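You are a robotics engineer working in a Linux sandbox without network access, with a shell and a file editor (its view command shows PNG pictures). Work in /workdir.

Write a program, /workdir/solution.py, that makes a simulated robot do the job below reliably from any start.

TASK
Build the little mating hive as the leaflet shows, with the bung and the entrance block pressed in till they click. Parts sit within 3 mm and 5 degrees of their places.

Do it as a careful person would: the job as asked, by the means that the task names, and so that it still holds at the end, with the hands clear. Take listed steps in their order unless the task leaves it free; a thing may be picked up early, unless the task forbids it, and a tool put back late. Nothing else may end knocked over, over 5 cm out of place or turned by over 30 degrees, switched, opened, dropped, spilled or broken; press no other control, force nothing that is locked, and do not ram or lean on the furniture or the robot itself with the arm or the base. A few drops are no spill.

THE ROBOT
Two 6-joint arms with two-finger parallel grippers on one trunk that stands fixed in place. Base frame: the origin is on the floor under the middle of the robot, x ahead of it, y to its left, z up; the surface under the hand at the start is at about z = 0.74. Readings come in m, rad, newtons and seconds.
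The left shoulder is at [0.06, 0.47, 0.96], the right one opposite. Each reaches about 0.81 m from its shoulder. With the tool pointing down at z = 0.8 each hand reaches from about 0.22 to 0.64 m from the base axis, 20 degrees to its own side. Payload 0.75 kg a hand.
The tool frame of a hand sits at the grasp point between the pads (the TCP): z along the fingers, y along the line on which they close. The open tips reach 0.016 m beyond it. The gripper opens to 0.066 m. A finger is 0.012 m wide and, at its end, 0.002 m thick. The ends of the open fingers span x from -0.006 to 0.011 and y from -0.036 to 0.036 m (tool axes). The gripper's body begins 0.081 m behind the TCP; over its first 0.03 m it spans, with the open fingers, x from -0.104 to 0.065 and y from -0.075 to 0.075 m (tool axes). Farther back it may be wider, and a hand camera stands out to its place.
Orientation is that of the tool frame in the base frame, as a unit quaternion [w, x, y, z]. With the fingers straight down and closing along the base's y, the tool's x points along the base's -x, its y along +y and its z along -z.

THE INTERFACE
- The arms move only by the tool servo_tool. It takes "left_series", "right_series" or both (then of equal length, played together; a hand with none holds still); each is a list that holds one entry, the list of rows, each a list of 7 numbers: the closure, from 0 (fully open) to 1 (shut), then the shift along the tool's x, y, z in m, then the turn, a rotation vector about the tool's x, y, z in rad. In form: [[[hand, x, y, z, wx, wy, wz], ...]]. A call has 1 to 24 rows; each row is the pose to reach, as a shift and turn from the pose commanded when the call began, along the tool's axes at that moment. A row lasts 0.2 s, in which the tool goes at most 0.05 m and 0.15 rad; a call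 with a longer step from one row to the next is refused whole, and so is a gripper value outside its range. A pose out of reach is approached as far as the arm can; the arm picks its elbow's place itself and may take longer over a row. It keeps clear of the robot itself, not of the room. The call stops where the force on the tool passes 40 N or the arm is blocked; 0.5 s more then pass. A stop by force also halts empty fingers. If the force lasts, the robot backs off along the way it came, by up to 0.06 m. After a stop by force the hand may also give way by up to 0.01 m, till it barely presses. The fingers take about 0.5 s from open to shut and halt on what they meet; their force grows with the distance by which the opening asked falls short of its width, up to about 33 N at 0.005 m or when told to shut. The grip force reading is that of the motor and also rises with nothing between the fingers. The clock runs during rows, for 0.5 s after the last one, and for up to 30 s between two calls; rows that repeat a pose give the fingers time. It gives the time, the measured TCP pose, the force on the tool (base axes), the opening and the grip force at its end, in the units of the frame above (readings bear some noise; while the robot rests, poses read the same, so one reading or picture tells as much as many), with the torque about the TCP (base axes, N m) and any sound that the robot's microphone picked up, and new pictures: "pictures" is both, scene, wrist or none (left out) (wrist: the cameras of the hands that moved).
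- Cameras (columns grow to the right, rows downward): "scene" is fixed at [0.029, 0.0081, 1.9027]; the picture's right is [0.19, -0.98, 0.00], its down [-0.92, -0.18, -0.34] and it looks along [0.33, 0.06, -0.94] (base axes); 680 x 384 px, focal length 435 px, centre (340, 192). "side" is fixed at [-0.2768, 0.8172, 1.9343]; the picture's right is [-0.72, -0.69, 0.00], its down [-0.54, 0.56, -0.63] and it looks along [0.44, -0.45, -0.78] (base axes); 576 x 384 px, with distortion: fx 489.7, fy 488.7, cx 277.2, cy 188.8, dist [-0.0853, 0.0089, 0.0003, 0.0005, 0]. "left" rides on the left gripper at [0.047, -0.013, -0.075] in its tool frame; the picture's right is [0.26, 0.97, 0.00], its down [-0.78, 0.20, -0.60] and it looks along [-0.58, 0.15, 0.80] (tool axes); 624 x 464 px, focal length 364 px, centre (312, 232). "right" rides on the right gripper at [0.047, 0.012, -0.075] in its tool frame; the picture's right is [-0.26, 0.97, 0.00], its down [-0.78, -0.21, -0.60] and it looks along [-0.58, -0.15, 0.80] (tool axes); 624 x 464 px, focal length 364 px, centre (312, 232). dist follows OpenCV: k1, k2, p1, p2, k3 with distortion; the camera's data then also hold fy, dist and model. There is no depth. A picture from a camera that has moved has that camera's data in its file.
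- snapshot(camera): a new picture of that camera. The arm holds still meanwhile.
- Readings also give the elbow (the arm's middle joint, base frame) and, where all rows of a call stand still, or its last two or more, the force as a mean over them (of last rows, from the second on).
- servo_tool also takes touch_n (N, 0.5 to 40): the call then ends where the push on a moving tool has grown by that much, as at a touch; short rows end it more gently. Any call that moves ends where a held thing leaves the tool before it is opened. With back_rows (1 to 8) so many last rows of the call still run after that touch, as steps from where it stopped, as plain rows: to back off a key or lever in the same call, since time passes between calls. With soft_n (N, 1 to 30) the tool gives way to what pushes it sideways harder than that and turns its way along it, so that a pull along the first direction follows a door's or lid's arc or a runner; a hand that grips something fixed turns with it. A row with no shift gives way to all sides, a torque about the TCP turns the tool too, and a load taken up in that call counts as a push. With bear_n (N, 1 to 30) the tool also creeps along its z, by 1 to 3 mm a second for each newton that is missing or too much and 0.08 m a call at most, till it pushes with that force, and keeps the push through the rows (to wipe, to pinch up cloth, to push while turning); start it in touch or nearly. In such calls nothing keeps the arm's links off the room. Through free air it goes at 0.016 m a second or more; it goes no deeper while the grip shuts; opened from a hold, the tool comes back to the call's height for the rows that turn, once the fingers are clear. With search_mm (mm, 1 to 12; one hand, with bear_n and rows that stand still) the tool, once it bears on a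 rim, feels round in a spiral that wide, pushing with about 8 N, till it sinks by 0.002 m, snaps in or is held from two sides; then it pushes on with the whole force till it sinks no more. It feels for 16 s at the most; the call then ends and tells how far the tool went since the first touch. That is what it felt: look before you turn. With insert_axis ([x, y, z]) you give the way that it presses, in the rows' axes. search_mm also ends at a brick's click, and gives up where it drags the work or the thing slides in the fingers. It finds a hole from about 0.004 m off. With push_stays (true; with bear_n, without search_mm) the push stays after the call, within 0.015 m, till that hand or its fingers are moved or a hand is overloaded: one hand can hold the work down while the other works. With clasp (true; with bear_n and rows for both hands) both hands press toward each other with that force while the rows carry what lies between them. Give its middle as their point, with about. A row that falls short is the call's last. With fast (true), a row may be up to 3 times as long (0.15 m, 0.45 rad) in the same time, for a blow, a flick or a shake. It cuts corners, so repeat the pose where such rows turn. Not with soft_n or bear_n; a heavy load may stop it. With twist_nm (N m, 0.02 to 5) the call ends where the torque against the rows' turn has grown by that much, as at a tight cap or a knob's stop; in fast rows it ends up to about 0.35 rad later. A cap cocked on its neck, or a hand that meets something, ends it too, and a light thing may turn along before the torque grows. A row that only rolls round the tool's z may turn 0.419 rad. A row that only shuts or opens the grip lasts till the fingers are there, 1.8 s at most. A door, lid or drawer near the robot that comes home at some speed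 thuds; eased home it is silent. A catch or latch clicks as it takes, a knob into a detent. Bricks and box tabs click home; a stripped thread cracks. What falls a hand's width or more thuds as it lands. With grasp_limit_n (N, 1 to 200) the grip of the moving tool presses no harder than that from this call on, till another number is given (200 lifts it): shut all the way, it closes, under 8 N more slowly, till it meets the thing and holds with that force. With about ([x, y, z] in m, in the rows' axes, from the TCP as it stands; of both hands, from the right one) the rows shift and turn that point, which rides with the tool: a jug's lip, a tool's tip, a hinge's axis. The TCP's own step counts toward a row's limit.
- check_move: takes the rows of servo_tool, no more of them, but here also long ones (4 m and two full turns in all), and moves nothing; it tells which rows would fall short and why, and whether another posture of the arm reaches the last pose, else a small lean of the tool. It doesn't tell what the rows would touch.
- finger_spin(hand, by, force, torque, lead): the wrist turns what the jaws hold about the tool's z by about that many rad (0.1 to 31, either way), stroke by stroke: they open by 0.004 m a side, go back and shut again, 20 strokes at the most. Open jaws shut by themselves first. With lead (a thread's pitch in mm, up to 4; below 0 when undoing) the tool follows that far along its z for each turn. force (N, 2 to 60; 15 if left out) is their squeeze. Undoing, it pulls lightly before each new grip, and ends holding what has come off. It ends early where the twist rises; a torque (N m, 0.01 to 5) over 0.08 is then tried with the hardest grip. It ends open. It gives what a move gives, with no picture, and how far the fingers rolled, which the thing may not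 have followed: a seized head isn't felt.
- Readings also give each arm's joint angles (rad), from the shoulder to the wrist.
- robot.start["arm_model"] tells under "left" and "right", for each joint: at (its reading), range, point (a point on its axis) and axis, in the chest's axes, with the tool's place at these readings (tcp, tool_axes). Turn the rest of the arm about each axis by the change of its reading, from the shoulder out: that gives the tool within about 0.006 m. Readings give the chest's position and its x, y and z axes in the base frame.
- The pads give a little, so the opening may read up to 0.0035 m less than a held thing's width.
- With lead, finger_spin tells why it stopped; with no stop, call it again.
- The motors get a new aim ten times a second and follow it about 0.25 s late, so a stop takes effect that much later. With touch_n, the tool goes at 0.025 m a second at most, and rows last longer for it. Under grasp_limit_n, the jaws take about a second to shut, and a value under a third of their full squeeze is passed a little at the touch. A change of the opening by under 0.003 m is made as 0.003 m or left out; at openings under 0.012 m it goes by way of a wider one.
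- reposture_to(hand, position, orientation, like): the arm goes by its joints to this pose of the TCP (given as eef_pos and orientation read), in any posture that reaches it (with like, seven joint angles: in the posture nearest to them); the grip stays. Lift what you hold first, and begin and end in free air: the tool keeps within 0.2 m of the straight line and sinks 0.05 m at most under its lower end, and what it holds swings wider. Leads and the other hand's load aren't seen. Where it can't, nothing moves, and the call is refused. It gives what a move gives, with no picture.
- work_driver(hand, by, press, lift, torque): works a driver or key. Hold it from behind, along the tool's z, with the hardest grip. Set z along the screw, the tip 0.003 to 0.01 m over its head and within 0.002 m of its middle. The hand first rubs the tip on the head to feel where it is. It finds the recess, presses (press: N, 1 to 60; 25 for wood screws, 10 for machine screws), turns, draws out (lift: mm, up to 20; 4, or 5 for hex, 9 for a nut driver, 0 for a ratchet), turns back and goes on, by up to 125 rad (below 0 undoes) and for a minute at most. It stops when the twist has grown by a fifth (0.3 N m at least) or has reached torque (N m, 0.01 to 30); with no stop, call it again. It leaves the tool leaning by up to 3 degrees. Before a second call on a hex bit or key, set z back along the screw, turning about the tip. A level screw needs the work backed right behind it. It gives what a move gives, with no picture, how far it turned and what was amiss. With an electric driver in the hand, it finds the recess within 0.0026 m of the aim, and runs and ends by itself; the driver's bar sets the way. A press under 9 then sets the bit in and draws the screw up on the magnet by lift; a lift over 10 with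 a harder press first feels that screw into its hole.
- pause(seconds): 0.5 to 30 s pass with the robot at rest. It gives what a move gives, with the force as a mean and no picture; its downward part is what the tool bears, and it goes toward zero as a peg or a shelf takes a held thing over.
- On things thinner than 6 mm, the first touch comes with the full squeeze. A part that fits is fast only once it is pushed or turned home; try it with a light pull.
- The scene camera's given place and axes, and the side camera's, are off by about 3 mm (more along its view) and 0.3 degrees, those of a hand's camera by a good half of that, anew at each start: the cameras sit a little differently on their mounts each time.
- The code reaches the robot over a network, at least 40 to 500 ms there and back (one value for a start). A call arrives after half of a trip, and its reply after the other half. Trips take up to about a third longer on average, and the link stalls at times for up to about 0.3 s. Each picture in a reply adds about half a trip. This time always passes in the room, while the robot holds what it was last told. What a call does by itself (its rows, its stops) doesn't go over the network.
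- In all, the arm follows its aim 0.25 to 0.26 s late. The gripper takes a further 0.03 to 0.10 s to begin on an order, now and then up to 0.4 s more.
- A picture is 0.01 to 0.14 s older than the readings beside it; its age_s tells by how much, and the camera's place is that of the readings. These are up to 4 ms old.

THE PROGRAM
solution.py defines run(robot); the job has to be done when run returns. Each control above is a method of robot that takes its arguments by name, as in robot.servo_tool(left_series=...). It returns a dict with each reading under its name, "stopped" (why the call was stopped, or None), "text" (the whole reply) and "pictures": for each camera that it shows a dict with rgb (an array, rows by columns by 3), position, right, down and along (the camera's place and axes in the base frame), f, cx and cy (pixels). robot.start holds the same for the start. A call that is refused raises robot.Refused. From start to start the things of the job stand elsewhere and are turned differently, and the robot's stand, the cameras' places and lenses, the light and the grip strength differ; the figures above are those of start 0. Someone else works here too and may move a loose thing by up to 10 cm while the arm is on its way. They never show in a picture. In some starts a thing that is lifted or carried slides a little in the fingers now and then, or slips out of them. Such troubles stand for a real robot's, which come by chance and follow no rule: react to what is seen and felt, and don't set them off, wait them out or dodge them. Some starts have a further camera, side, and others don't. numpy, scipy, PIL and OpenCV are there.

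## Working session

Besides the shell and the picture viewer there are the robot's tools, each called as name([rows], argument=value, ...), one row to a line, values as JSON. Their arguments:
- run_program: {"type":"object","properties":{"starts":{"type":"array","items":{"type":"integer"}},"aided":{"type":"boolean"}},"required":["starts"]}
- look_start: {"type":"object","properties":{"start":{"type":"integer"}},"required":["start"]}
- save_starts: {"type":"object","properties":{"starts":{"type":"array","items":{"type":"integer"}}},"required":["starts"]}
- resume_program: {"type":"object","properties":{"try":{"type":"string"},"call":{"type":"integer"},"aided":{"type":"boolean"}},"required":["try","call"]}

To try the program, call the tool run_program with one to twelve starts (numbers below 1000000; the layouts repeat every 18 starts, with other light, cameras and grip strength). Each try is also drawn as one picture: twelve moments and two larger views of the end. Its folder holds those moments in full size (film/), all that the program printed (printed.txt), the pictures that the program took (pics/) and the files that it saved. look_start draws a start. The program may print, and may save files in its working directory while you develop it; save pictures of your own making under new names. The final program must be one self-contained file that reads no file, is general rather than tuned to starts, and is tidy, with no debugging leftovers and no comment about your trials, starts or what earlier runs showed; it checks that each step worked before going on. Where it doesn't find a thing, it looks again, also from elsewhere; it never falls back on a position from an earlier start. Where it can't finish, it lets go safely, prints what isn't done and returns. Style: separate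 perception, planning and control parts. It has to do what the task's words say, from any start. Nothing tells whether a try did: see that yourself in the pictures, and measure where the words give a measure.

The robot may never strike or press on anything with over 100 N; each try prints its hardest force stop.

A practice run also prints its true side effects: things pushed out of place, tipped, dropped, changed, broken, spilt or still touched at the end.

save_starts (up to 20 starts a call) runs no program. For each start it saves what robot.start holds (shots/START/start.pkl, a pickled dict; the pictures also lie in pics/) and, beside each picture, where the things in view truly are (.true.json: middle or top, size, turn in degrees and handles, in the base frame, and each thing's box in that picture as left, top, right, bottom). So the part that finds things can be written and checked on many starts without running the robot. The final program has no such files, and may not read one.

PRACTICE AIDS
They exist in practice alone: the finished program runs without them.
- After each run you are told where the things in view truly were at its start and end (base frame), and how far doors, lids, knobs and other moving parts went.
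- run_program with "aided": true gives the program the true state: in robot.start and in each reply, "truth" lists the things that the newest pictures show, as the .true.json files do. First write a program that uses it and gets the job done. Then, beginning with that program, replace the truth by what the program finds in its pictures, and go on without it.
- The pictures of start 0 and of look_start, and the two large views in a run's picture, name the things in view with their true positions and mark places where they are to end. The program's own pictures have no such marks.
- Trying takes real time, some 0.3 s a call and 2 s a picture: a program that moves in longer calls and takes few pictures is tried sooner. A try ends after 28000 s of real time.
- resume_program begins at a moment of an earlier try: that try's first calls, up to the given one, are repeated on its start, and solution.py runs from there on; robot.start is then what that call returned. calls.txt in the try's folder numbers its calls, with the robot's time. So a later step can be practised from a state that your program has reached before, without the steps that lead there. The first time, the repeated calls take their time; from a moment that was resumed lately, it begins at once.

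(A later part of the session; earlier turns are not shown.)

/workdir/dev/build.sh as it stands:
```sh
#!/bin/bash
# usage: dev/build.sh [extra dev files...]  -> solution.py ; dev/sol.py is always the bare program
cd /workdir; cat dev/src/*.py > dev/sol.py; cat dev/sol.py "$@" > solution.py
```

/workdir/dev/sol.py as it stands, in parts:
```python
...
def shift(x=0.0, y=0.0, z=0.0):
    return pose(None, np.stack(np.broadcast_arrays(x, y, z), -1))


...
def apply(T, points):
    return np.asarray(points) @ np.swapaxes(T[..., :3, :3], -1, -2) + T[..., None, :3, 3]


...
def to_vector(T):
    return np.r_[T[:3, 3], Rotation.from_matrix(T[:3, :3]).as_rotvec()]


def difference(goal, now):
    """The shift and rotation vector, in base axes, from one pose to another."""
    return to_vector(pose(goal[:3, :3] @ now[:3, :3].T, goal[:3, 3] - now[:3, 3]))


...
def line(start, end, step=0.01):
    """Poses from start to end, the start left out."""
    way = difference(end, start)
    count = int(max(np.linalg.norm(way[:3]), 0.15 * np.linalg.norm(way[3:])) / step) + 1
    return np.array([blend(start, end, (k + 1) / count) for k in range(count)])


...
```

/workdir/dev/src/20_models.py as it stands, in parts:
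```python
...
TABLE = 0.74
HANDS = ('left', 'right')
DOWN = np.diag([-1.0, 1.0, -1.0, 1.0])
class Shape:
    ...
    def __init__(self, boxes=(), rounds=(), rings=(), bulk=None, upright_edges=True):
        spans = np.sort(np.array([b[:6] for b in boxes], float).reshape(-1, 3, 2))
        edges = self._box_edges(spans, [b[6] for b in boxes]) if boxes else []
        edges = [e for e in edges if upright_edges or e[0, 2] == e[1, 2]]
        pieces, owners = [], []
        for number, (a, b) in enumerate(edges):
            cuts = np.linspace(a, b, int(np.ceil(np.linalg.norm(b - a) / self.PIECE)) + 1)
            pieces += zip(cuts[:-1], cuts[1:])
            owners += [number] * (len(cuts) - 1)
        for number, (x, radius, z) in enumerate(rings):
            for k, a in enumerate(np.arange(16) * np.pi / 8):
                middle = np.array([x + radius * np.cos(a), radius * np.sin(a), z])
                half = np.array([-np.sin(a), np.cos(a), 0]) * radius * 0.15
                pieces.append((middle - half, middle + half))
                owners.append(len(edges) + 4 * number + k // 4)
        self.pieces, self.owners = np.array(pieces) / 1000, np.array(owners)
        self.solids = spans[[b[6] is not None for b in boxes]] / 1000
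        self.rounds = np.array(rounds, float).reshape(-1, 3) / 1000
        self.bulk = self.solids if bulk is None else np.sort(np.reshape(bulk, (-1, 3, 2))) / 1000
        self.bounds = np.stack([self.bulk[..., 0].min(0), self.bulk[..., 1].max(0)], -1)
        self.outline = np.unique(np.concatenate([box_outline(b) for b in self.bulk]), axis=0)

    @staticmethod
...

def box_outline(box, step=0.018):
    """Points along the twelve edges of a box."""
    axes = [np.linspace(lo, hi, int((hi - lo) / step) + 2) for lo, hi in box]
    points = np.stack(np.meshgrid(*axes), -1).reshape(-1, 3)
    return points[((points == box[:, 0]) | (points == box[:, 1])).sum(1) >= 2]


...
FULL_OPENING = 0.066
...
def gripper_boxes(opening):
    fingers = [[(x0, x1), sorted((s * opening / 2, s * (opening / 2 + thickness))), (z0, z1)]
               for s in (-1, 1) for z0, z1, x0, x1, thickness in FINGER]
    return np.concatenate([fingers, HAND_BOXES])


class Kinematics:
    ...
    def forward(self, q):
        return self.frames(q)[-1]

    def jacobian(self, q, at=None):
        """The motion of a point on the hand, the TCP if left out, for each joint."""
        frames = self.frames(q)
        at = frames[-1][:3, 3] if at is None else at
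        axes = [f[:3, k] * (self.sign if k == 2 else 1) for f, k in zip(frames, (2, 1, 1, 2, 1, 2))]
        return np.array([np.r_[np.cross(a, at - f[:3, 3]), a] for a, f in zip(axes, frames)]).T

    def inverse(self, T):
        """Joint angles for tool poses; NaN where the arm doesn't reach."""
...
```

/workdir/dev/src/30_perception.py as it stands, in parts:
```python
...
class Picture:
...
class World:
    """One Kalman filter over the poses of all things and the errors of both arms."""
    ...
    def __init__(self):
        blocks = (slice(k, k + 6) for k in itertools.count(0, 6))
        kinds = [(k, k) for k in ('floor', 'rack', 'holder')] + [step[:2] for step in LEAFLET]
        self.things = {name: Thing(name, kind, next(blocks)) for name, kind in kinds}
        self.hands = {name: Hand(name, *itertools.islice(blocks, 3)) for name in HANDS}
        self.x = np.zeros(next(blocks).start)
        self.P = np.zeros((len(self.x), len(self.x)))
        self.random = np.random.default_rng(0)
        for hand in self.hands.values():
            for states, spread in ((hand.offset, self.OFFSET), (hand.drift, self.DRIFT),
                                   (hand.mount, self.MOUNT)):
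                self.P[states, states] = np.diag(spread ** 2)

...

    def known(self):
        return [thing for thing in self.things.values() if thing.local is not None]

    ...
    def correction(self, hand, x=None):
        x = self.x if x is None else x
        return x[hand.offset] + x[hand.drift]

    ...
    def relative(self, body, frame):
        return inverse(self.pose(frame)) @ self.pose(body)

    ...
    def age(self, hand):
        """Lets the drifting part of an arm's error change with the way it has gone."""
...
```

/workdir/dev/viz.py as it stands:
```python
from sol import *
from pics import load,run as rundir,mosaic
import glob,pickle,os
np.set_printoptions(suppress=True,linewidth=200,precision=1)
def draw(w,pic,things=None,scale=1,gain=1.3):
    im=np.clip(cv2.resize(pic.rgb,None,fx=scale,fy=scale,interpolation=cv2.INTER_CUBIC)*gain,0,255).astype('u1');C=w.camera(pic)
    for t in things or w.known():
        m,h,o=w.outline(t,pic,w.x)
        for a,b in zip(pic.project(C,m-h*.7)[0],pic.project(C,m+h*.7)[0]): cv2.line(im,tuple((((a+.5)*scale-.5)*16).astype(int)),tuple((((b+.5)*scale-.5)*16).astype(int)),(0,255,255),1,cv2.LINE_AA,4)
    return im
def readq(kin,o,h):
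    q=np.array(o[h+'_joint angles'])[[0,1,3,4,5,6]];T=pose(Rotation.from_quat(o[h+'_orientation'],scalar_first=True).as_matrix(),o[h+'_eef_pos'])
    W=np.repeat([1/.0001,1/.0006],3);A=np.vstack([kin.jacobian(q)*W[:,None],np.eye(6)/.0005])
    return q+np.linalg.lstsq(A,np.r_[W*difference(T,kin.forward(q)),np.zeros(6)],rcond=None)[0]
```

```bash
cd /workdir
cd dev/src && python3 - <<'E'
s=open('20_models.py').read()
s=s.replace('''def box_outline(box, step=0.018):
    """Points along the twelve edges of a box."""
    axes = [np.linspace(lo, hi, int((hi - lo) / step) + 2) for lo, hi in box]
    points = np.stack(np.meshgrid(*axes), -1).reshape(-1, 3)
    return points[((points == box[:, 0]) | (points == box[:, 1])).sum(1) >= 2]
''','''def skin(boxes, step=0.024):
    """Points spread over the faces of some boxes."""
    points = []
    for box in boxes:
        axes = [np.linspace(low, high, int((high - low) / step) + 2) for low, high in box]
        grid = np.stack(np.meshgrid(*axes), -1).reshape(-1, 3)
        points.append(grid[((grid == box[:, 0]) | (grid == box[:, 1])).any(1)])
    return np.concatenate(points)
''')
s=s.replace("        self.outline = np.unique(np.concatenate([box_outline(b) for b in self.bulk]), axis=0)\n","        self.skin = skin(self.bulk)\n")
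open('20_models.py','w').write(s)
E
cat > 40_planning.py <<'E'
# ============================================================ planning

class Trouble(Exception):
    """A step didn't go as planned; it may be tried again."""


PARKED = np.array([-0.9, -0.6, 2.2, 0.0, 1.5, 0.0])
ROBOT_BOXES = np.array([[(-0.5, 0.2), (-0.7, 0.7), (0.0, 0.835)],
                        [(-0.2, 0.07), (-0.07, 0.07), (0.0, 2.0)]])


def box_distance(points, boxes):
    """The distance from each point to the nearest box, below zero inside one."""
    beyond = np.abs(points[..., None, :] - boxes.mean(2)) - np.diff(boxes)[..., 0] / 2
    outside = np.sqrt((np.maximum(beyond, 0) ** 2).sum(-1))
    return (outside + np.minimum(beyond.max(-1), 0)).min(-1)


class Room:
    """What one arm has to keep clear of."""

    FAR = 0.05

    def __init__(self, world, hand, skip=(), opening=None, held=None, other_arm=True):
        self.kin = hand.kin
        riders = world.riders(hand)
        if held is None:
            held = [(thing, world.relative(thing, hand)) for thing in riders]
        self.points = np.concatenate([skin(gripper_boxes(hand.opening if opening is None else opening))]
                                     + [apply(at, thing.shape.skin) for thing, at in held])
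        self.obstacles = [(np.eye(4), ROBOT_BOXES)] + [(np.eye(4), box[None]) for box in world.keep_out]
        for thing in world.known():
            if thing not in riders and thing not in skip:
                self.add(thing, world.pose(thing))
        if other_arm:
            other = world.other(hand)
            self.add_arm(other, world.joints(other), other.opening)

    def add(self, thing, at):
        self.obstacles.append((inverse(at), thing.shape.bulk))

    def add_arm(self, hand, q, opening):
        frames = hand.kin.frames(q)
        link = np.array([[(-0.045, 0.045), (-0.05, 0.05), (-0.03, 0.33)]])
        self.obstacles += [(inverse(frames[1]), link + [[(0, 0.05), (0, 0), (0, 0)]]),
                           (inverse(frames[3]), link), (inverse(frames[6]), gripper_boxes(opening))]

    def clearance(self, q):
        """The gap to the nearest obstacle for each posture, FAR at the most."""
        frames = self.kin.frames(np.atleast_2d(q))
        forearm = apply(frames[3], [(0, 0, z) for z in np.linspace(0, 0.3, 7)])
        points = np.concatenate([apply(frames[6], self.points), forearm], 1)
        girth = np.r_[np.zeros(len(self.points)), np.full(7, 0.05)]
        gaps = np.minimum(points[..., 2] - TABLE - girth, self.FAR)
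        for back, boxes in self.obstacles:
            local = apply(back, points)
            low, high = boxes[..., 0].min(0), boxes[..., 1].max(0)
            reach = (self.FAR + girth)[:, None]
            i, j = np.nonzero(((local > low - reach) & (local < high + reach)).all(-1))
            gaps[i, j] = np.minimum(gaps[i, j], box_distance(local[i, j], boxes) - girth[j])
        return gaps.min(1)

    def route(self, start, goal, random):
        """A clear way between two postures, as a list of postures."""
        ends = self.clearance([start, goal])
        raised = [np.clip(q + np.array([0, -1, 0.4, 0, 0.6, 0]) * back, self.kin.LOW, self.kin.HIGH)
                  for q in (start, goal) for back in (0.2, 0.45, 0.8)]
        lifted = [self.kin.inverse(shift(z=z) @ self.kin.forward(q))
                  for q in (start, goal) for z in (0.04, 0.1)]
        nodes = [start, goal] + raised + [q for q in lifted if not np.isnan(q[0])]
        for margin in (0.03, 0.02, 0.012):
            way = self._search(np.array(nodes), ends, margin)
            if way:
                return way
            share = random.uniform(-0.1, 1.1, (12, 6))
            nodes += list(np.clip(raised[1] + share * (raised[4] - raised[1]) + random.normal(0, 0.25, (12, 6)),
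                                  self.kin.LOW + 0.2, self.kin.HIGH - 0.05))
        raise Trouble('no clear way for the arm')

    def _search(self, nodes, ends, margin):
        """A* over straight joint moves. Close to its ends a way may be as tight as they are."""
        nodes = nodes[np.r_[True, True, self.clearance(nodes[2:]) > min(margin, ends.min())]]
        lengths = np.linalg.norm((nodes[:, None] - nodes) * JOINT_REACH, axis=2) + 0.03
        queue, done = [(0.0, 0.0, [0])], set()
        while queue:
            _, cost, way = heapq.heappop(queue)
            last = way[-1]
            if last in done:
                continue
            if len(way) > 1:
                q = np.linspace(nodes[way[-2]], nodes[last], int(lengths[way[-2], last] / 0.02) + 3)
                away = np.linalg.norm((q[:, None] - nodes[:2]) * JOINT_REACH, axis=2)
                needed = np.minimum(margin, (ends - 0.003 + 0.15 * away).min(1))
                if any((self.clearance(q[k::3]) < needed[k::3]).any() for k in range(3)):
                    continue
            if last == 1:
                return list(nodes[way[1:]])
            done.add(last)
            for k in set(range(len(nodes))) - done:
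                total = cost + lengths[last, k]
                heapq.heappush(queue, (total + lengths[k, 1], total, way + [k]))
        return None


JOINT_REACH = np.array([0.5, 0.5, 0.4, 0.25, 0.25, 0.12])


def strain(q):
    """How awkward a posture is: a stretched elbow, a straight wrist, a joint near its end."""
    cost = (6 * np.maximum(1.25 - q[..., 2], 0) ** 2 + 40 * np.maximum(0.8 - q[..., 2], 0) ** 2
            + 30 * np.maximum(0.45 - q[..., 4], 0) ** 2 + 30 * np.maximum(q[..., 4] - 1.9, 0) ** 2
            + 30 * np.maximum(q[..., 2] - 2.7, 0) ** 2 + 30 * np.maximum(np.abs(q[..., 5]) - 2.6, 0) ** 2
            + np.maximum(np.abs(q[..., 3]) - 1.3, 0) ** 2)
    return np.where(np.isnan(cost), np.inf, cost)


E
cat > 50_control.py <<'E'
# ============================================================ control

class Stopped(Trouble):
    """The robot ended a move early."""


class Arm:
    """Drives one arm along joint paths and makes up for the play in its joints.

    A joint comes to rest short of its aim by `bias + play * direction`; both
    are learnt from the readings after each free move.
    """

    PLAY = np.array([0.002, 0.02, 0.009, 0.004, 0.004, 0.004])

    def __init__(self, rig, hand):
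        self.rig, self.world, self.hand, self.kin = rig, rig.world, hand, hand.kin
        self.closure = 0.0
        self.aim = self.kin.inverse(pose(DOWN[:3, :3], self.kin.forward(hand.q)[:3, 3]))
        if not np.abs(self.aim - hand.q).max() < 0.1:
            self.aim = hand.q.copy()
        self.side = np.zeros(6)
        self.lag = np.c_[np.zeros(6), self.PLAY]
        self.lag_doubt = np.array([np.diag([0.008, 0.25 * play]) ** 2 for play in self.PLAY])

    @property
    def q(self):
        return self.world.joints(self.hand)

    @property
    def pose(self):
        return self.world.pose(self.hand)

    def solve(self, poses):
        q = self.kin.inverse(poses)
        if np.isnan(q).any():
            raise Trouble(f'out of the {self.hand.name} arm\'s reach')
        return q

    def aims(self, postures, step):
        """The joint aims, one for each row, that take the arm through true postures."""
        corners = np.vstack([self.q, postures])
        tools = self.kin.forward(corners)
        moves = [difference(b, a) for a, b in zip(tools[:-1], tools[1:])]
        rows = np.maximum([max(np.linalg.norm(m[:3]) / step, np.linalg.norm(m[3:]) / 0.12) for m in moves],
                          np.abs(np.diff(corners, axis=0) * [0.5, 0.5, 0.4, 0.4, 0.25, 0.2]).max(1) / step)
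        marks = np.r_[0, np.cumsum(rows)]
        times = np.linspace(0, marks[-1], int(marks[-1]) + 2)
        path = np.stack([np.interp(times, marks, joint) for joint in corners.T], 1)
        aims, turned = [], path[0]
        for q in path[1:]:
            moving = np.abs(q - turned) > 0.0006
            self.side = np.where(moving, np.sign(q - turned), self.side)
            turned = np.where(moving, q, turned)
            aims.append(q - self.world.correction(self.hand) + self.lag[:, 0] + self.lag[:, 1] * self.side)
        return aims

    def learn(self, before):
        """Updates bias and play from where the joints have come to rest."""
        moved = self.hand.q - before
        for j, (lag, doubt) in enumerate(zip(self.lag, self.lag_doubt)):
            doubt[0, 0] += 0.0008 ** 2 + 0.006 ** 2 * min(np.abs(moved).max(), 1)
            sense = np.array([1, self.side[j]])
            gain = doubt @ sense / (sense @ doubt @ sense + 0.0015 ** 2)
            lag += gain * (self.aim[j] - self.hand.q[j] - sense @ lag)
            doubt -= np.outer(gain, sense @ doubt)
            lag[1] = np.clip(lag[1], 0.3 * self.PLAY[j], 1.8 * self.PLAY[j])

    def follow(self, postures, step=0.03, free=True, rest=0):
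        before = self.hand.q
        aims = self.aims(postures, step)
        self.rig.play({self: aims + aims[-1:] * rest})
        if free:
            self.learn(before)

    def straight(self, goal, step=0.015, free=True):
        self.follow(self.solve(line(self.pose, goal)), step, free)

    def travel(self, goal):
        """Goes to a posture by a clear way."""
        self.follow(Room(self.world, self.hand).route(self.q, goal, self.world.random), rest=2)

    def error(self, goal, point=np.eye(4)):
        """How far a frame that rides with the tool is from where the tool's goal puts it."""
        return difference(goal @ point, self.pose @ point)

    def settle(self, goal, within=0.001, point=np.eye(4), tries=5):
        """Corrects the pose till the readings agree with the goal."""
        for _ in range(tries):
            error = self.error(goal, point)
            if max(np.linalg.norm(error * [1, 1, 0.5, 0, 0, 0]), 0.08 * np.linalg.norm(error[3:])) < within:
                return
            self.follow(self.solve(goal[None]), 0.01)

    def set_opening(self, opening):
        self.closure = float(np.clip(1 - opening / FULL_OPENING, 0, 1))
        self.rig.play({self: [self.aim] * 2})


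class Rig:
    """The robot: sends rows, keeps the world's readings up to date, takes pictures."""

    def __init__(self, robot, world):
        self.robot, self.world, self.heard = robot, world, ''
        self.read(robot.start)
        self.arms = {name: Arm(self, hand) for name, hand in world.hands.items()}
        for name in HANDS:
            self.picture(name, robot.start['pictures'].get(name))

    def read(self, reply):
        """Joint angles are read coarsely, so the finer reading of the TCP refines them."""
        weights = np.repeat([1 / 0.0001, 1 / 0.0006], 3)
        for name, hand in self.world.hands.items():
            q = np.delete(reply[name + '_joint angles'], 2)
            axes = Rotation.from_quat(np.roll(reply[name + '_orientation'], -1)).as_matrix()
            gap = difference(pose(axes, reply[name + '_eef_pos']), hand.kin.forward(q))
            system = np.r_[hand.kin.jacobian(q) * weights[:, None], np.eye(6) / 0.0005]
            hand.q = q + np.linalg.lstsq(system, np.r_[gap * weights, np.zeros(6)], rcond=None)[0]
            hand.opening = reply[name + '_width']
        self.heard += reply['text'].lower()

    def play(self, aims, **options):
        """Sends joint aims for one or both arms as rows of tool poses."""
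        length = max(map(len, aims.values()))
        joints = np.stack([[arm.aim] + rows + rows[-1:] * (length - len(rows)) for arm, rows in aims.items()], 1)
        path = []
        for a, b in zip(joints[:-1], joints[1:]):
            moves = np.array([difference(arm.kin.forward(v), arm.kin.forward(u)) for arm, u, v in zip(aims, a, b)])
            parts = (np.linalg.norm(moves.reshape(-1, 2, 3), axis=2) / [0.045, 0.13]).max()
            path += list(np.linspace(a, b, int(parts) + 2)[1:])
        for rows in np.array_split(path, len(path) // 23 + 1):
            series = {}
            for k, arm in enumerate(aims):
                steps = inverse(arm.kin.forward(arm.aim)) @ arm.kin.forward(rows[:, k])
                series[arm.hand.name + '_series'] = [[[arm.closure] + to_vector(s).tolist() for s in steps]]
            reply = self.robot.servo_tool(**series, **options)
            self.read(reply)
            for k, arm in enumerate(aims):
                arm.aim = arm.hand.q.copy() if reply['stopped'] else rows[-1, k]
                arm.lag_doubt[:, 0, 0] += 0.01 ** 2 * bool(reply['stopped'])
            if reply['stopped']:
                raise Stopped(reply['stopped'])

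    def picture(self, camera, data=None):
        if data is None:
            reply = self.robot.snapshot(camera=camera)
            data = reply['pictures'][camera]
            if 'left_eef_pos' in reply:
                self.read(reply)
        hand = self.world.hands.get(camera)
        picture = Picture(data, hand)
        if hand:
            if hand.camera is None:
                hand.camera = inverse(hand.kin.forward(hand.q)) @ picture.given
            self.world.age(hand)
        return picture


E
python3 - <<'E'
s=open('30_perception.py').read()
s=s.replace("        self.random = np.random.default_rng(0)\n","        self.random = np.random.default_rng(0)\n        self.keep_out = []\n")
s=s.replace("    def known(self):","    def other(self, hand):\n        return self.hands[HANDS[1 - HANDS.index(hand.name)]]\n\n    def known(self):")
open('30_perception.py','w').write(s)
E
cd /workdir; cat > dev/ex3.py <<'E'
def run(robot):
    w=World();rig=Rig(robot,w)
    w.keep_out.append(np.array([(0.2,1),(-1,1),(0,0.9)]))
    for a in rig.arms.values():
        a.travel(PARKED);print(a.hand.name,((a.q-PARKED)*1e3).round(1))
    r=robot.snapshot(camera='scene');print(list(r))
E
dev/build.sh dev/ex3.py
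```

```text
(no output)
```

run_program(starts=[0,1,2,3,4,5,6,7,8])

```text
start 0: the program ran to its end; ended at 15 s after 5 calls; force stops 0; side effects: none; picture: runs/010_start0/film.png
truly, at the start (base frame, m): hive floor middle [0.555, 0.15, 0.81], turned -141.0 degrees; blue back wall middle [0.607, 0.489, 0.798], turned -89.0 degrees; white end wall middle [0.497, 0.554, 0.798], turned -89.0 degrees; white end wall middle [0.501, 0.418, 0.798], turned -89.0 degrees; yellow front wall middle [0.559, 0.488, 0.798], turned -89.0 degrees; green feeder middle [0.326, 0.023, 0.788], turned 17.0 degrees; white queen excluder middle [0.35, -0.269, 0.801], turned -86.0 degrees; small comb frame middle [0.336, -0.081, 0.805], turned -86.0 degrees; small comb frame middle [0.339, -0.128, 0.805], turned -86.0 degrees; small comb frame middle [0.343, -0.175, 0.805], turned -86.0 degrees; small comb frame middle [0.346, -0.222, 0.805], turned -86.0 degrees; crown board middle [0.376, 0.511, 0.751], turned 82.0 degrees; red hive roof middle [0.628, -0.236, 0.763], turned -98.0 degrees; red entrance block middle [0.299, 0.298, 0.748], turned -77.0 degrees; feed hole bung middle [0.347, 0.189, 0.751], turned -40.0 degrees; comb holder middle [0.343, -0.175, 0.788], turned -86.0 degrees
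truly, at the end (base frame, m): hive floor middle [0.555, 0.15, 0.81], turned -141.0 degrees; blue back wall middle [0.607, 0.489, 0.798], turned -89.0 degrees; white end wall middle [0.497, 0.554, 0.798], turned -89.0 degrees; white end wall middle [0.501, 0.418, 0.798], turned -89.0 degrees; yellow front wall middle [0.559, 0.488, 0.798], turned -89.0 degrees; green feeder middle [0.326, 0.023, 0.788], turned 17.0 degrees; white queen excluder middle [0.35, -0.269, 0.801], turned -86.0 degrees; small comb frame middle [0.336, -0.081, 0.805], turned -86.0 degrees; small comb frame middle [0.339, -0.128, 0.805], turned -86.0 degrees; small comb frame middle [0.343, -0.175, 0.805], turned -86.0 degrees; small comb frame middle [0.346, -0.222, 0.805], turned -86.0 degrees; crown board middle [0.376, 0.511, 0.751], turned 82.0 degrees; red hive roof middle [0.628, -0.236, 0.763], turned -98.0 degrees; red entrance block middle [0.299, 0.298, 0.748], turned -77.0 degrees; feed hole bung middle [0.347, 0.189, 0.751], turned -40.0 degrees
left [ -2.6   0.  -13.3  12.1  19.4  -7. ]
right [ 0.9  4.2 -9.8  5.6 17.4 -6.6]
['stopped', 'text', 'taken', 'pictures']

start 1: the program ran to its end; ended at 15 s after 5 calls; force stops 0; side effects: none; picture: runs/010_start1/film.png
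truly, at the start (base frame, m): hive floor middle [0.479, 0.13, 0.81], turned -115.0 degrees; blue back wall middle [0.591, 0.481, 0.798], turned -84.0 degrees; white end wall middle [0.476, 0.537, 0.798], turned -84.0 degrees; white end wall middle [0.491, 0.402, 0.798], turned -84.0 degrees; yellow front wall middle [0.543, 0.476, 0.798], turned -84.0 degrees; green feeder middle [0.29, 0.137, 0.788], turned -26.0 degrees; white queen excluder middle [0.252, -0.309, 0.801], turned -96.0 degrees; small comb frame middle [0.272, -0.122, 0.805], turned -96.0 degrees; small comb frame middle [0.267, -0.169, 0.805], turned -96.0 degrees; small comb frame middle [0.262, -0.216, 0.805], turned -96.0 degrees; small comb frame middle [0.257, -0.263, 0.805], turned -96.0 degrees; crown board middle [0.306, 0.462, 0.751], turned -74.0 degrees; red hive roof middle [0.494, -0.193, 0.763], turned 177.0 degrees; red entrance block middle [0.219, 0.242, 0.748], turned -69.0 degrees; feed hole bung middle [0.296, 0.255, 0.751], turned 28.0 degrees; comb holder middle [0.262, -0.216, 0.788], turned -96.0 degrees
truly, at the end (base frame, m): hive floor middle [0.479, 0.13, 0.81], turned -115.0 degrees; blue back wall middle [0.591, 0.481, 0.798], turned -84.0 degrees; white end wall middle [0.476, 0.537, 0.798], turned -84.0 degrees; white end wall middle [0.491, 0.402, 0.798], turned -84.0 degrees; yellow front wall middle [0.543, 0.476, 0.798], turned -84.0 degrees; green feeder middle [0.29, 0.137, 0.788], turned -26.0 degrees; white queen excluder middle [0.252, -0.309, 0.801], turned -96.0 degrees; small comb frame middle [0.272, -0.122, 0.805], turned -96.0 degrees; small comb frame middle [0.267, -0.169, 0.805], turned -96.0 degrees; small comb frame middle [0.262, -0.216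, 0.805], turned -96.0 degrees; small comb frame middle [0.257, -0.263, 0.805], turned -96.0 degrees; crown board middle [0.306, 0.462, 0.751], turned -74.0 degrees; red hive roof middle [0.494, -0.193, 0.763], turned 177.0 degrees; red entrance block middle [0.219, 0.242, 0.748], turned -69.0 degrees; feed hole bung middle [0.296, 0.255, 0.751], turned 28.0 degrees
left [-4.7  2.9 -8.9 10.3 11.4 -9.6]
right [ -7.9  -1.8 -12.3   7.9  17.3 -13.3]
['stopped', 'text', 'taken', 'pictures']

start 2: the program ran to its end; ended at 14 s after 5 calls; force stops 0; side effects: none; picture: runs/010_start2/film.png
truly, at the start (base frame, m): hive floor middle [0.571, 0.094, 0.81], turned -100.0 degrees; blue back wall middle [0.621, 0.446, 0.798], turned -83.0 degrees; white end wall middle [0.505, 0.5, 0.798], turned -83.0 degrees; white end wall middle [0.523, 0.365, 0.798], turned -83.0 degrees; yellow front wall middle [0.574, 0.44, 0.798], turned -83.0 degrees; green feeder middle [0.357, 0.05, 0.788], turned 7.0 degrees; white queen excluder middle [0.346, -0.271, 0.801], turned -94.0 degrees; small comb frame middle [0.358, -0.083, 0.805], turned -94.0 degrees; small comb frame middle [0.355, -0.13, 0.805], turned -94.0 degrees; small comb frame middle [0.352, -0.177, 0.805], turned -94.0 degrees; small comb frame middle [0.349, -0.224, 0.805], turned -94.0 degrees; crown board middle [0.389, 0.488, 0.751], turned -89.0 degrees; red hive roof middle [0.594, -0.253, 0.763], turned 76.0 degrees; red entrance block middle [0.416, 0.308, 0.748], turned -90.0 degrees; feed hole bung middle [0.512, 0.271, 0.751], turned -98.0 degrees; comb holder middle [0.352, -0.177, 0.788], turned -94.0 degrees
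truly, at the end (base frame, m): hive floor middle [0.571, 0.094, 0.81], turned -100.0 degrees; blue back wall middle [0.621, 0.446, 0.798], turned -83.0 degrees; white end wall middle [0.505, 0.5, 0.798], turned -83.0 degrees; white end wall middle [0.523, 0.365, 0.798], turned -83.0 degrees; yellow front wall middle [0.574, 0.44, 0.798], turned -83.0 degrees; green feeder middle [0.357, 0.05, 0.788], turned 7.0 degrees; white queen excluder middle [0.346, -0.271, 0.801], turned -94.0 degrees; small comb frame middle [0.358, -0.083, 0.805], turned -94.0 degrees; small comb frame middle [0.355, -0.13, 0.805], turned -94.0 degrees; small comb frame middle [0.352, -0.177, 0.805], turned -94.0 degrees; small comb frame middle [0.349, -0.224, 0.805], turned -94.0 degrees; crown board middle [0.389, 0.488, 0.751], turned -89.0 degrees; red hive roof middle [0.594, -0.253, 0.763], turned 76.0 degrees; red entrance block middle [0.416, 0.308, 0.748], turned -90.0 degrees; feed hole bung middle [0.512, 0.271, 0.751], turned -98.0 degrees
left [ -6.3   1.4 -13.1   5.7  22.2 -11.4]
right [ -2.4   0.7 -10.9   6.7  19.9  -5. ]
['stopped', 'text', 'taken', 'pictures']

start 3: the program ran to its end; ended at 17 s after 5 calls; force stops 0; side effects: none; picture: runs/010_start3/film.png
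truly, at the start (base frame, m): hive floor middle [0.539, 0.174, 0.81], turned -94.0 degrees; blue back wall middle [0.667, 0.486, 0.798], turned -95.0 degrees; white end wall middle [0.566, 0.563, 0.798], turned -95.0 degrees; white end wall middle [0.553, 0.428, 0.798], turned -95.0 degrees; yellow front wall middle [0.619, 0.49, 0.798], turned -95.0 degrees; green feeder middle [0.359, 0.157, 0.788], turned 62.0 degrees; white queen excluder middle [0.376, -0.232, 0.801], turned -96.0 degrees; small comb frame middle [0.396, -0.046, 0.805], turned -96.0 degrees; small comb frame middle [0.391, -0.092, 0.805], turned -96.0 degrees; small comb frame middle [0.386, -0.139, 0.805], turned -96.0 degrees; small comb frame middle [0.381, -0.186, 0.805], turned -96.0 degrees; crown board middle [0.381, 0.481, 0.751], turned -109.0 degrees; red hive roof middle [0.603, -0.111, 0.763], turned 92.0 degrees; red entrance block middle [0.301, 0.237, 0.748], turned -78.0 degrees; feed hole bung middle [0.385, 0.296, 0.751], turned 75.0 degrees; comb holder middle [0.386, -0.139, 0.788], turned -96.0 degrees
truly, at the end (base frame, m): hive floor middle [0.539, 0.174, 0.81], turned -94.0 degrees; blue back wall middle [0.667, 0.486, 0.798], turned -95.0 degrees; white end wall middle [0.566, 0.563, 0.798], turned -95.0 degrees; white end wall middle [0.553, 0.428, 0.798], turned -95.0 degrees; yellow front wall middle [0.619, 0.49, 0.798], turned -95.0 degrees; green feeder middle [0.359, 0.157, 0.788], turned 62.0 degrees; white queen excluder middle [0.376, -0.232, 0.801], turned -96.0 degrees; small comb frame middle [0.396, -0.046, 0.805], turned -96.0 degrees; small comb frame middle [0.391, -0.092, 0.805], turned -96.0 degrees; small comb frame middle [0.386, -0.139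, 0.805], turned -96.0 degrees; small comb frame middle [0.381, -0.186, 0.805], turned -96.0 degrees; crown board middle [0.381, 0.481, 0.751], turned -109.0 degrees; red hive roof middle [0.603, -0.111, 0.763], turned 92.0 degrees; red entrance block middle [0.301, 0.237, 0.748], turned -78.0 degrees; feed hole bung middle [0.385, 0.296, 0.751], turned 75.0 degrees
left [ -9.1   2.5 -10.8   3.2  20.5 -16. ]
right [-11.1  -0.6 -14.9  10.3  23.4 -13.8]
['stopped', 'text', 'taken', 'pictures']

start 4: the program ran to its end; ended at 12 s after 4 calls; force stops 0; side effects: none; picture: runs/010_start4/film.png
truly, at the start (base frame, m): hive floor middle [0.612, 0.131, 0.81], turned -96.0 degrees; blue back wall middle [0.706, 0.491, 0.798], turned -80.0 degrees; white end wall middle [0.588, 0.539, 0.798], turned -80.0 degrees; white end wall middle [0.611, 0.405, 0.798], turned -80.0 degrees; yellow front wall middle [0.659, 0.483, 0.798], turned -80.0 degrees; green feeder middle [0.386, 0.105, 0.788], turned 132.0 degrees; white queen excluder middle [0.419, -0.275, 0.801], turned -88.0 degrees; small comb frame middle [0.412, -0.087, 0.805], turned -88.0 degrees; small comb frame middle [0.414, -0.134, 0.805], turned -88.0 degrees; small comb frame middle [0.415, -0.181, 0.805], turned -88.0 degrees; small comb frame middle [0.417, -0.228, 0.805], turned -88.0 degrees; crown board middle [0.436, 0.517, 0.751], turned -82.0 degrees; red hive roof middle [0.631, -0.173, 0.763], turned -180.0 degrees; red entrance block middle [0.417, 0.219, 0.748], turned -101.0 degrees; feed hole bung middle [0.629, 0.305, 0.751], turned 168.0 degrees; comb holder middle [0.415, -0.181, 0.788], turned -88.0 degrees
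truly, at the end (base frame, m): hive floor middle [0.612, 0.131, 0.81], turned -96.0 degrees; blue back wall middle [0.706, 0.491, 0.798], turned -80.0 degrees; white end wall middle [0.588, 0.539, 0.798], turned -80.0 degrees; white end wall middle [0.611, 0.405, 0.798], turned -80.0 degrees; yellow front wall middle [0.659, 0.483, 0.798], turned -80.0 degrees; green feeder middle [0.386, 0.105, 0.788], turned 132.0 degrees; white queen excluder middle [0.419, -0.275, 0.801], turned -88.0 degrees; small comb frame middle [0.412, -0.087, 0.805], turned -88.0 degrees; small comb frame middle [0.414, -0.134, 0.805], turned -88.0 degrees; small comb frame middle [0.415, -0.181, 0.805], turned -88.0 degrees; small comb frame middle [0.417, -0.228, 0.805], turned -88.0 degrees; crown board middle [0.436, 0.517, 0.751], turned -82.0 degrees; red hive roof middle [0.631, -0.173, 0.763], turned -180.0 degrees; red entrance block middle [0.417, 0.219, 0.748], turned -101.0 degrees; feed hole bung middle [0.629, 0.305, 0.751], turned 168.0 degrees
left [  3.1  15.4 -34.   -1.8  41.    3.2]
right [-12.6  -4.   -5.8   5.5  14.5 -16.9]
['stopped', 'text', 'taken', 'pictures']

start 5: the program ran to its end; ended at 9 s after 3 calls; force stops 0; side effects: none; picture: runs/010_start5/film.png
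truly, at the start (base frame, m): hive floor middle [0.56, 0.027, 0.81], turned -105.0 degrees; blue back wall middle [0.691, 0.353, 0.798], turned -96.0 degrees; white end wall middle [0.59, 0.431, 0.798], turned -96.0 degrees; white end wall middle [0.577, 0.296, 0.798], turned -96.0 degrees; yellow front wall middle [0.644, 0.357, 0.798], turned -96.0 degrees; green feeder middle [0.353, -0.067, 0.788], turned -70.0 degrees; white queen excluder middle [0.4, -0.416, 0.801], turned -88.0 degrees; small comb frame middle [0.395, -0.228, 0.805], turned -88.0 degrees; small comb frame middle [0.396, -0.275, 0.805], turned -88.0 degrees; small comb frame middle [0.397, -0.322, 0.805], turned -88.0 degrees; small comb frame middle [0.399, -0.369, 0.805], turned -88.0 degrees; crown board middle [0.414, 0.328, 0.751], turned 74.0 degrees; red hive roof middle [0.648, -0.336, 0.763], turned -4.0 degrees; red entrance block middle [0.368, 0.121, 0.748], turned -66.0 degrees; feed hole bung middle [0.323, 0.006, 0.751], turned 77.0 degrees; comb holder middle [0.397, -0.322, 0.788], turned -88.0 degrees
truly, at the end (base frame, m): hive floor middle [0.56, 0.027, 0.81], turned -105.0 degrees; blue back wall middle [0.691, 0.353, 0.798], turned -96.0 degrees; white end wall middle [0.59, 0.431, 0.798], turned -96.0 degrees; white end wall middle [0.577, 0.296, 0.798], turned -96.0 degrees; yellow front wall middle [0.644, 0.357, 0.798], turned -96.0 degrees; green feeder middle [0.353, -0.067, 0.788], turned -70.0 degrees; white queen excluder middle [0.4, -0.416, 0.801], turned -88.0 degrees; small comb frame middle [0.395, -0.228, 0.805], turned -88.0 degrees; small comb frame middle [0.396, -0.275, 0.805], turned -88.0 degrees; small comb frame middle [0.397, -0.322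, 0.805], turned -88.0 degrees; small comb frame middle [0.399, -0.369, 0.805], turned -88.0 degrees; crown board middle [0.414, 0.328, 0.751], turned 74.0 degrees; red hive roof middle [0.648, -0.336, 0.763], turned -4.0 degrees; red entrance block middle [0.368, 0.121, 0.748], turned -66.0 degrees; feed hole bung middle [0.323, 0.006, 0.751], turned 77.0 degrees
left [  8.2  15.  -35.5  -6.9  48.1  13.7]
right [ -8.3  -1.1  -4.   11.9   6.3 -11.6]
['stopped', 'text', 'taken', 'pictures']

start 6: the program ran to its end; ended at 16 s after 5 calls; force stops 0; side effects: none; picture: runs/010_start6/film.png
truly, at the start (base frame, m): hive floor middle [0.58, 0.114, 0.81], turned 5.0 degrees; blue back wall middle [0.628, 0.427, 0.798], turned -93.0 degrees; white end wall middle [0.523, 0.5, 0.798], turned -93.0 degrees; white end wall middle [0.517, 0.364, 0.798], turned -93.0 degrees; yellow front wall middle [0.58, 0.429, 0.798], turned -93.0 degrees; green feeder middle [0.354, -0.011, 0.788], turned 65.0 degrees; white queen excluder middle [0.358, -0.34, 0.801], turned -97.0 degrees; small comb frame middle [0.38, -0.154, 0.805], turned -97.0 degrees; small comb frame middle [0.375, -0.2, 0.805], turned -97.0 degrees; small comb frame middle [0.369, -0.247, 0.805], turned -97.0 degrees; small comb frame middle [0.364, -0.294, 0.805], turned -97.0 degrees; crown board middle [0.365, 0.463, 0.751], turned -102.0 degrees; red hive roof middle [0.601, -0.139, 0.763], turned 2.0 degrees; red entrance block middle [0.379, 0.105, 0.748], turned -102.0 degrees; feed hole bung middle [0.362, 0.178, 0.751], turned 124.0 degrees; comb holder middle [0.369, -0.247, 0.788], turned -97.0 degrees
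truly, at the end (base frame, m): hive floor middle [0.58, 0.114, 0.81], turned 5.0 degrees; blue back wall middle [0.628, 0.427, 0.798], turned -93.0 degrees; white end wall middle [0.523, 0.5, 0.798], turned -93.0 degrees; white end wall middle [0.517, 0.364, 0.798], turned -93.0 degrees; yellow front wall middle [0.58, 0.429, 0.798], turned -93.0 degrees; green feeder middle [0.354, -0.011, 0.788], turned 65.0 degrees; white queen excluder middle [0.358, -0.34, 0.801], turned -97.0 degrees; small comb frame middle [0.38, -0.154, 0.805], turned -97.0 degrees; small comb frame middle [0.375, -0.2, 0.805], turned -97.0 degrees; small comb frame middle [0.369, -0.247, 0.805], turned -97.0 degrees; small comb frame middle [0.364, -0.294, 0.805], turned -97.0 degrees; crown board middle [0.365, 0.463, 0.751], turned -102.0 degrees; red hive roof middle [0.601, -0.139, 0.763], turned 2.0 degrees; red entrance block middle [0.379, 0.105, 0.748], turned -102.0 degrees; feed hole bung middle [0.362, 0.178, 0.751], turned 124.0 degrees
left [-1.   4.3 -8.4  3.4 13.9 -3.1]
right [-16.6  -2.6  -9.7  13.6  20.4 -22.2]
['stopped', 'text', 'taken', 'pictures']

start 7: the program ran to its end; ended at 11 s after 4 calls; force stops 0; side effects: none; picture: runs/010_start7/film.png
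truly, at the start (base frame, m): hive floor middle [0.525, 0.044, 0.81], turned -118.0 degrees; blue back wall middle [0.697, 0.345, 0.798], turned -98.0 degrees; white end wall middle [0.6, 0.428, 0.798], turned -98.0 degrees; white end wall middle [0.581, 0.293, 0.798], turned -98.0 degrees; yellow front wall middle [0.65, 0.352, 0.798], turned -98.0 degrees; green feeder middle [0.299, -0.026, 0.788], turned -3.0 degrees; white queen excluder middle [0.346, -0.368, 0.801], turned -93.0 degrees; small comb frame middle [0.354, -0.18, 0.805], turned -93.0 degrees; small comb frame middle [0.352, -0.227, 0.805], turned -93.0 degrees; small comb frame middle [0.35, -0.274, 0.805], turned -93.0 degrees; small comb frame middle [0.348, -0.321, 0.805], turned -93.0 degrees; crown board middle [0.416, 0.425, 0.751], turned -98.0 degrees; red hive roof middle [0.575, -0.274, 0.763], turned -85.0 degrees; red entrance block middle [0.451, 0.257, 0.748], turned -58.0 degrees; feed hole bung middle [0.31, 0.059, 0.751], turned -109.0 degrees; comb holder middle [0.35, -0.274, 0.788], turned -93.0 degrees
truly, at the end (base frame, m): hive floor middle [0.525, 0.044, 0.81], turned -118.0 degrees; blue back wall middle [0.697, 0.345, 0.798], turned -98.0 degrees; white end wall middle [0.6, 0.428, 0.798], turned -98.0 degrees; white end wall middle [0.581, 0.293, 0.798], turned -98.0 degrees; yellow front wall middle [0.65, 0.352, 0.798], turned -98.0 degrees; green feeder middle [0.299, -0.026, 0.788], turned -3.0 degrees; white queen excluder middle [0.346, -0.368, 0.801], turned -93.0 degrees; small comb frame middle [0.354, -0.18, 0.805], turned -93.0 degrees; small comb frame middle [0.352, -0.227, 0.805], turned -93.0 degrees; small comb frame middle [0.35, -0.274, 0.805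], turned -93.0 degrees; small comb frame middle [0.348, -0.321, 0.805], turned -93.0 degrees; crown board middle [0.416, 0.425, 0.751], turned -98.0 degrees; red hive roof middle [0.575, -0.274, 0.763], turned -85.0 degrees; red entrance block middle [0.451, 0.257, 0.748], turned -58.0 degrees; feed hole bung middle [0.31, 0.059, 0.751], turned -109.0 degrees
left [ 15.5   3.5 -29.6  -3.3  43.5  13.7]
right [ -9.1   1.2  -7.3   5.6  13.  -13.7]
['stopped', 'text', 'taken', 'pictures']

start 8: the program ran to its end; ended at 10 s after 4 calls; force stops 0; side effects: none; picture: runs/010_start8/film.png
truly, at the start (base frame, m): hive floor middle [0.548, 0.042, 0.81], turned 20.0 degrees; blue back wall middle [0.689, 0.447, 0.798], turned -100.0 degrees; white end wall middle [0.595, 0.533, 0.798], turned -100.0 degrees; white end wall middle [0.57, 0.399, 0.798], turned -100.0 degrees; yellow front wall middle [0.642, 0.455, 0.798], turned -100.0 degrees; green feeder middle [0.308, 0.012, 0.788], turned 180.0 degrees; white queen excluder middle [0.349, -0.338, 0.801], turned -89.0 degrees; small comb frame middle [0.345, -0.15, 0.805], turned -89.0 degrees; small comb frame middle [0.346, -0.197, 0.805], turned -89.0 degrees; small comb frame middle [0.347, -0.244, 0.805], turned -89.0 degrees; small comb frame middle [0.348, -0.291, 0.805], turned -89.0 degrees; crown board middle [0.386, 0.405, 0.751], turned -97.0 degrees; red hive roof middle [0.538, -0.27, 0.763], turned 76.0 degrees; red entrance block middle [0.452, 0.231, 0.748], turned -60.0 degrees; feed hole bung middle [0.532, 0.246, 0.751], turned -107.0 degrees; comb holder middle [0.347, -0.244, 0.788], turned -89.0 degrees
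truly, at the end (base frame, m): hive floor middle [0.548, 0.042, 0.81], turned 20.0 degrees; blue back wall middle [0.689, 0.447, 0.798], turned -100.0 degrees; white end wall middle [0.595, 0.533, 0.798], turned -100.0 degrees; white end wall middle [0.57, 0.399, 0.798], turned -100.0 degrees; yellow front wall middle [0.642, 0.455, 0.798], turned -100.0 degrees; green feeder middle [0.308, 0.012, 0.788], turned 180.0 degrees; white queen excluder middle [0.349, -0.338, 0.801], turned -89.0 degrees; small comb frame middle [0.345, -0.15, 0.805], turned -89.0 degrees; small comb frame middle [0.346, -0.197, 0.805], turned -89.0 degrees; small comb frame middle [0.347, -0.244, 0.805], turned -89.0 degrees; small comb frame middle [0.348, -0.291, 0.805], turned -89.0 degrees; crown board middle [0.386, 0.405, 0.751], turned -97.0 degrees; red hive roof middle [0.538, -0.27, 0.763], turned 76.0 degrees; red entrance block middle [0.452, 0.231, 0.748], turned -60.0 degrees; feed hole bung middle [0.532, 0.246, 0.751], turned -107.0 degrees
left [ 10.3  14.1 -36.2  -1.8  49.2   8.6]
right [ 0.9 -2.8 -4.4  3.1 11.  -1.8]
['stopped', 'text', 'taken', 'pictures']
```

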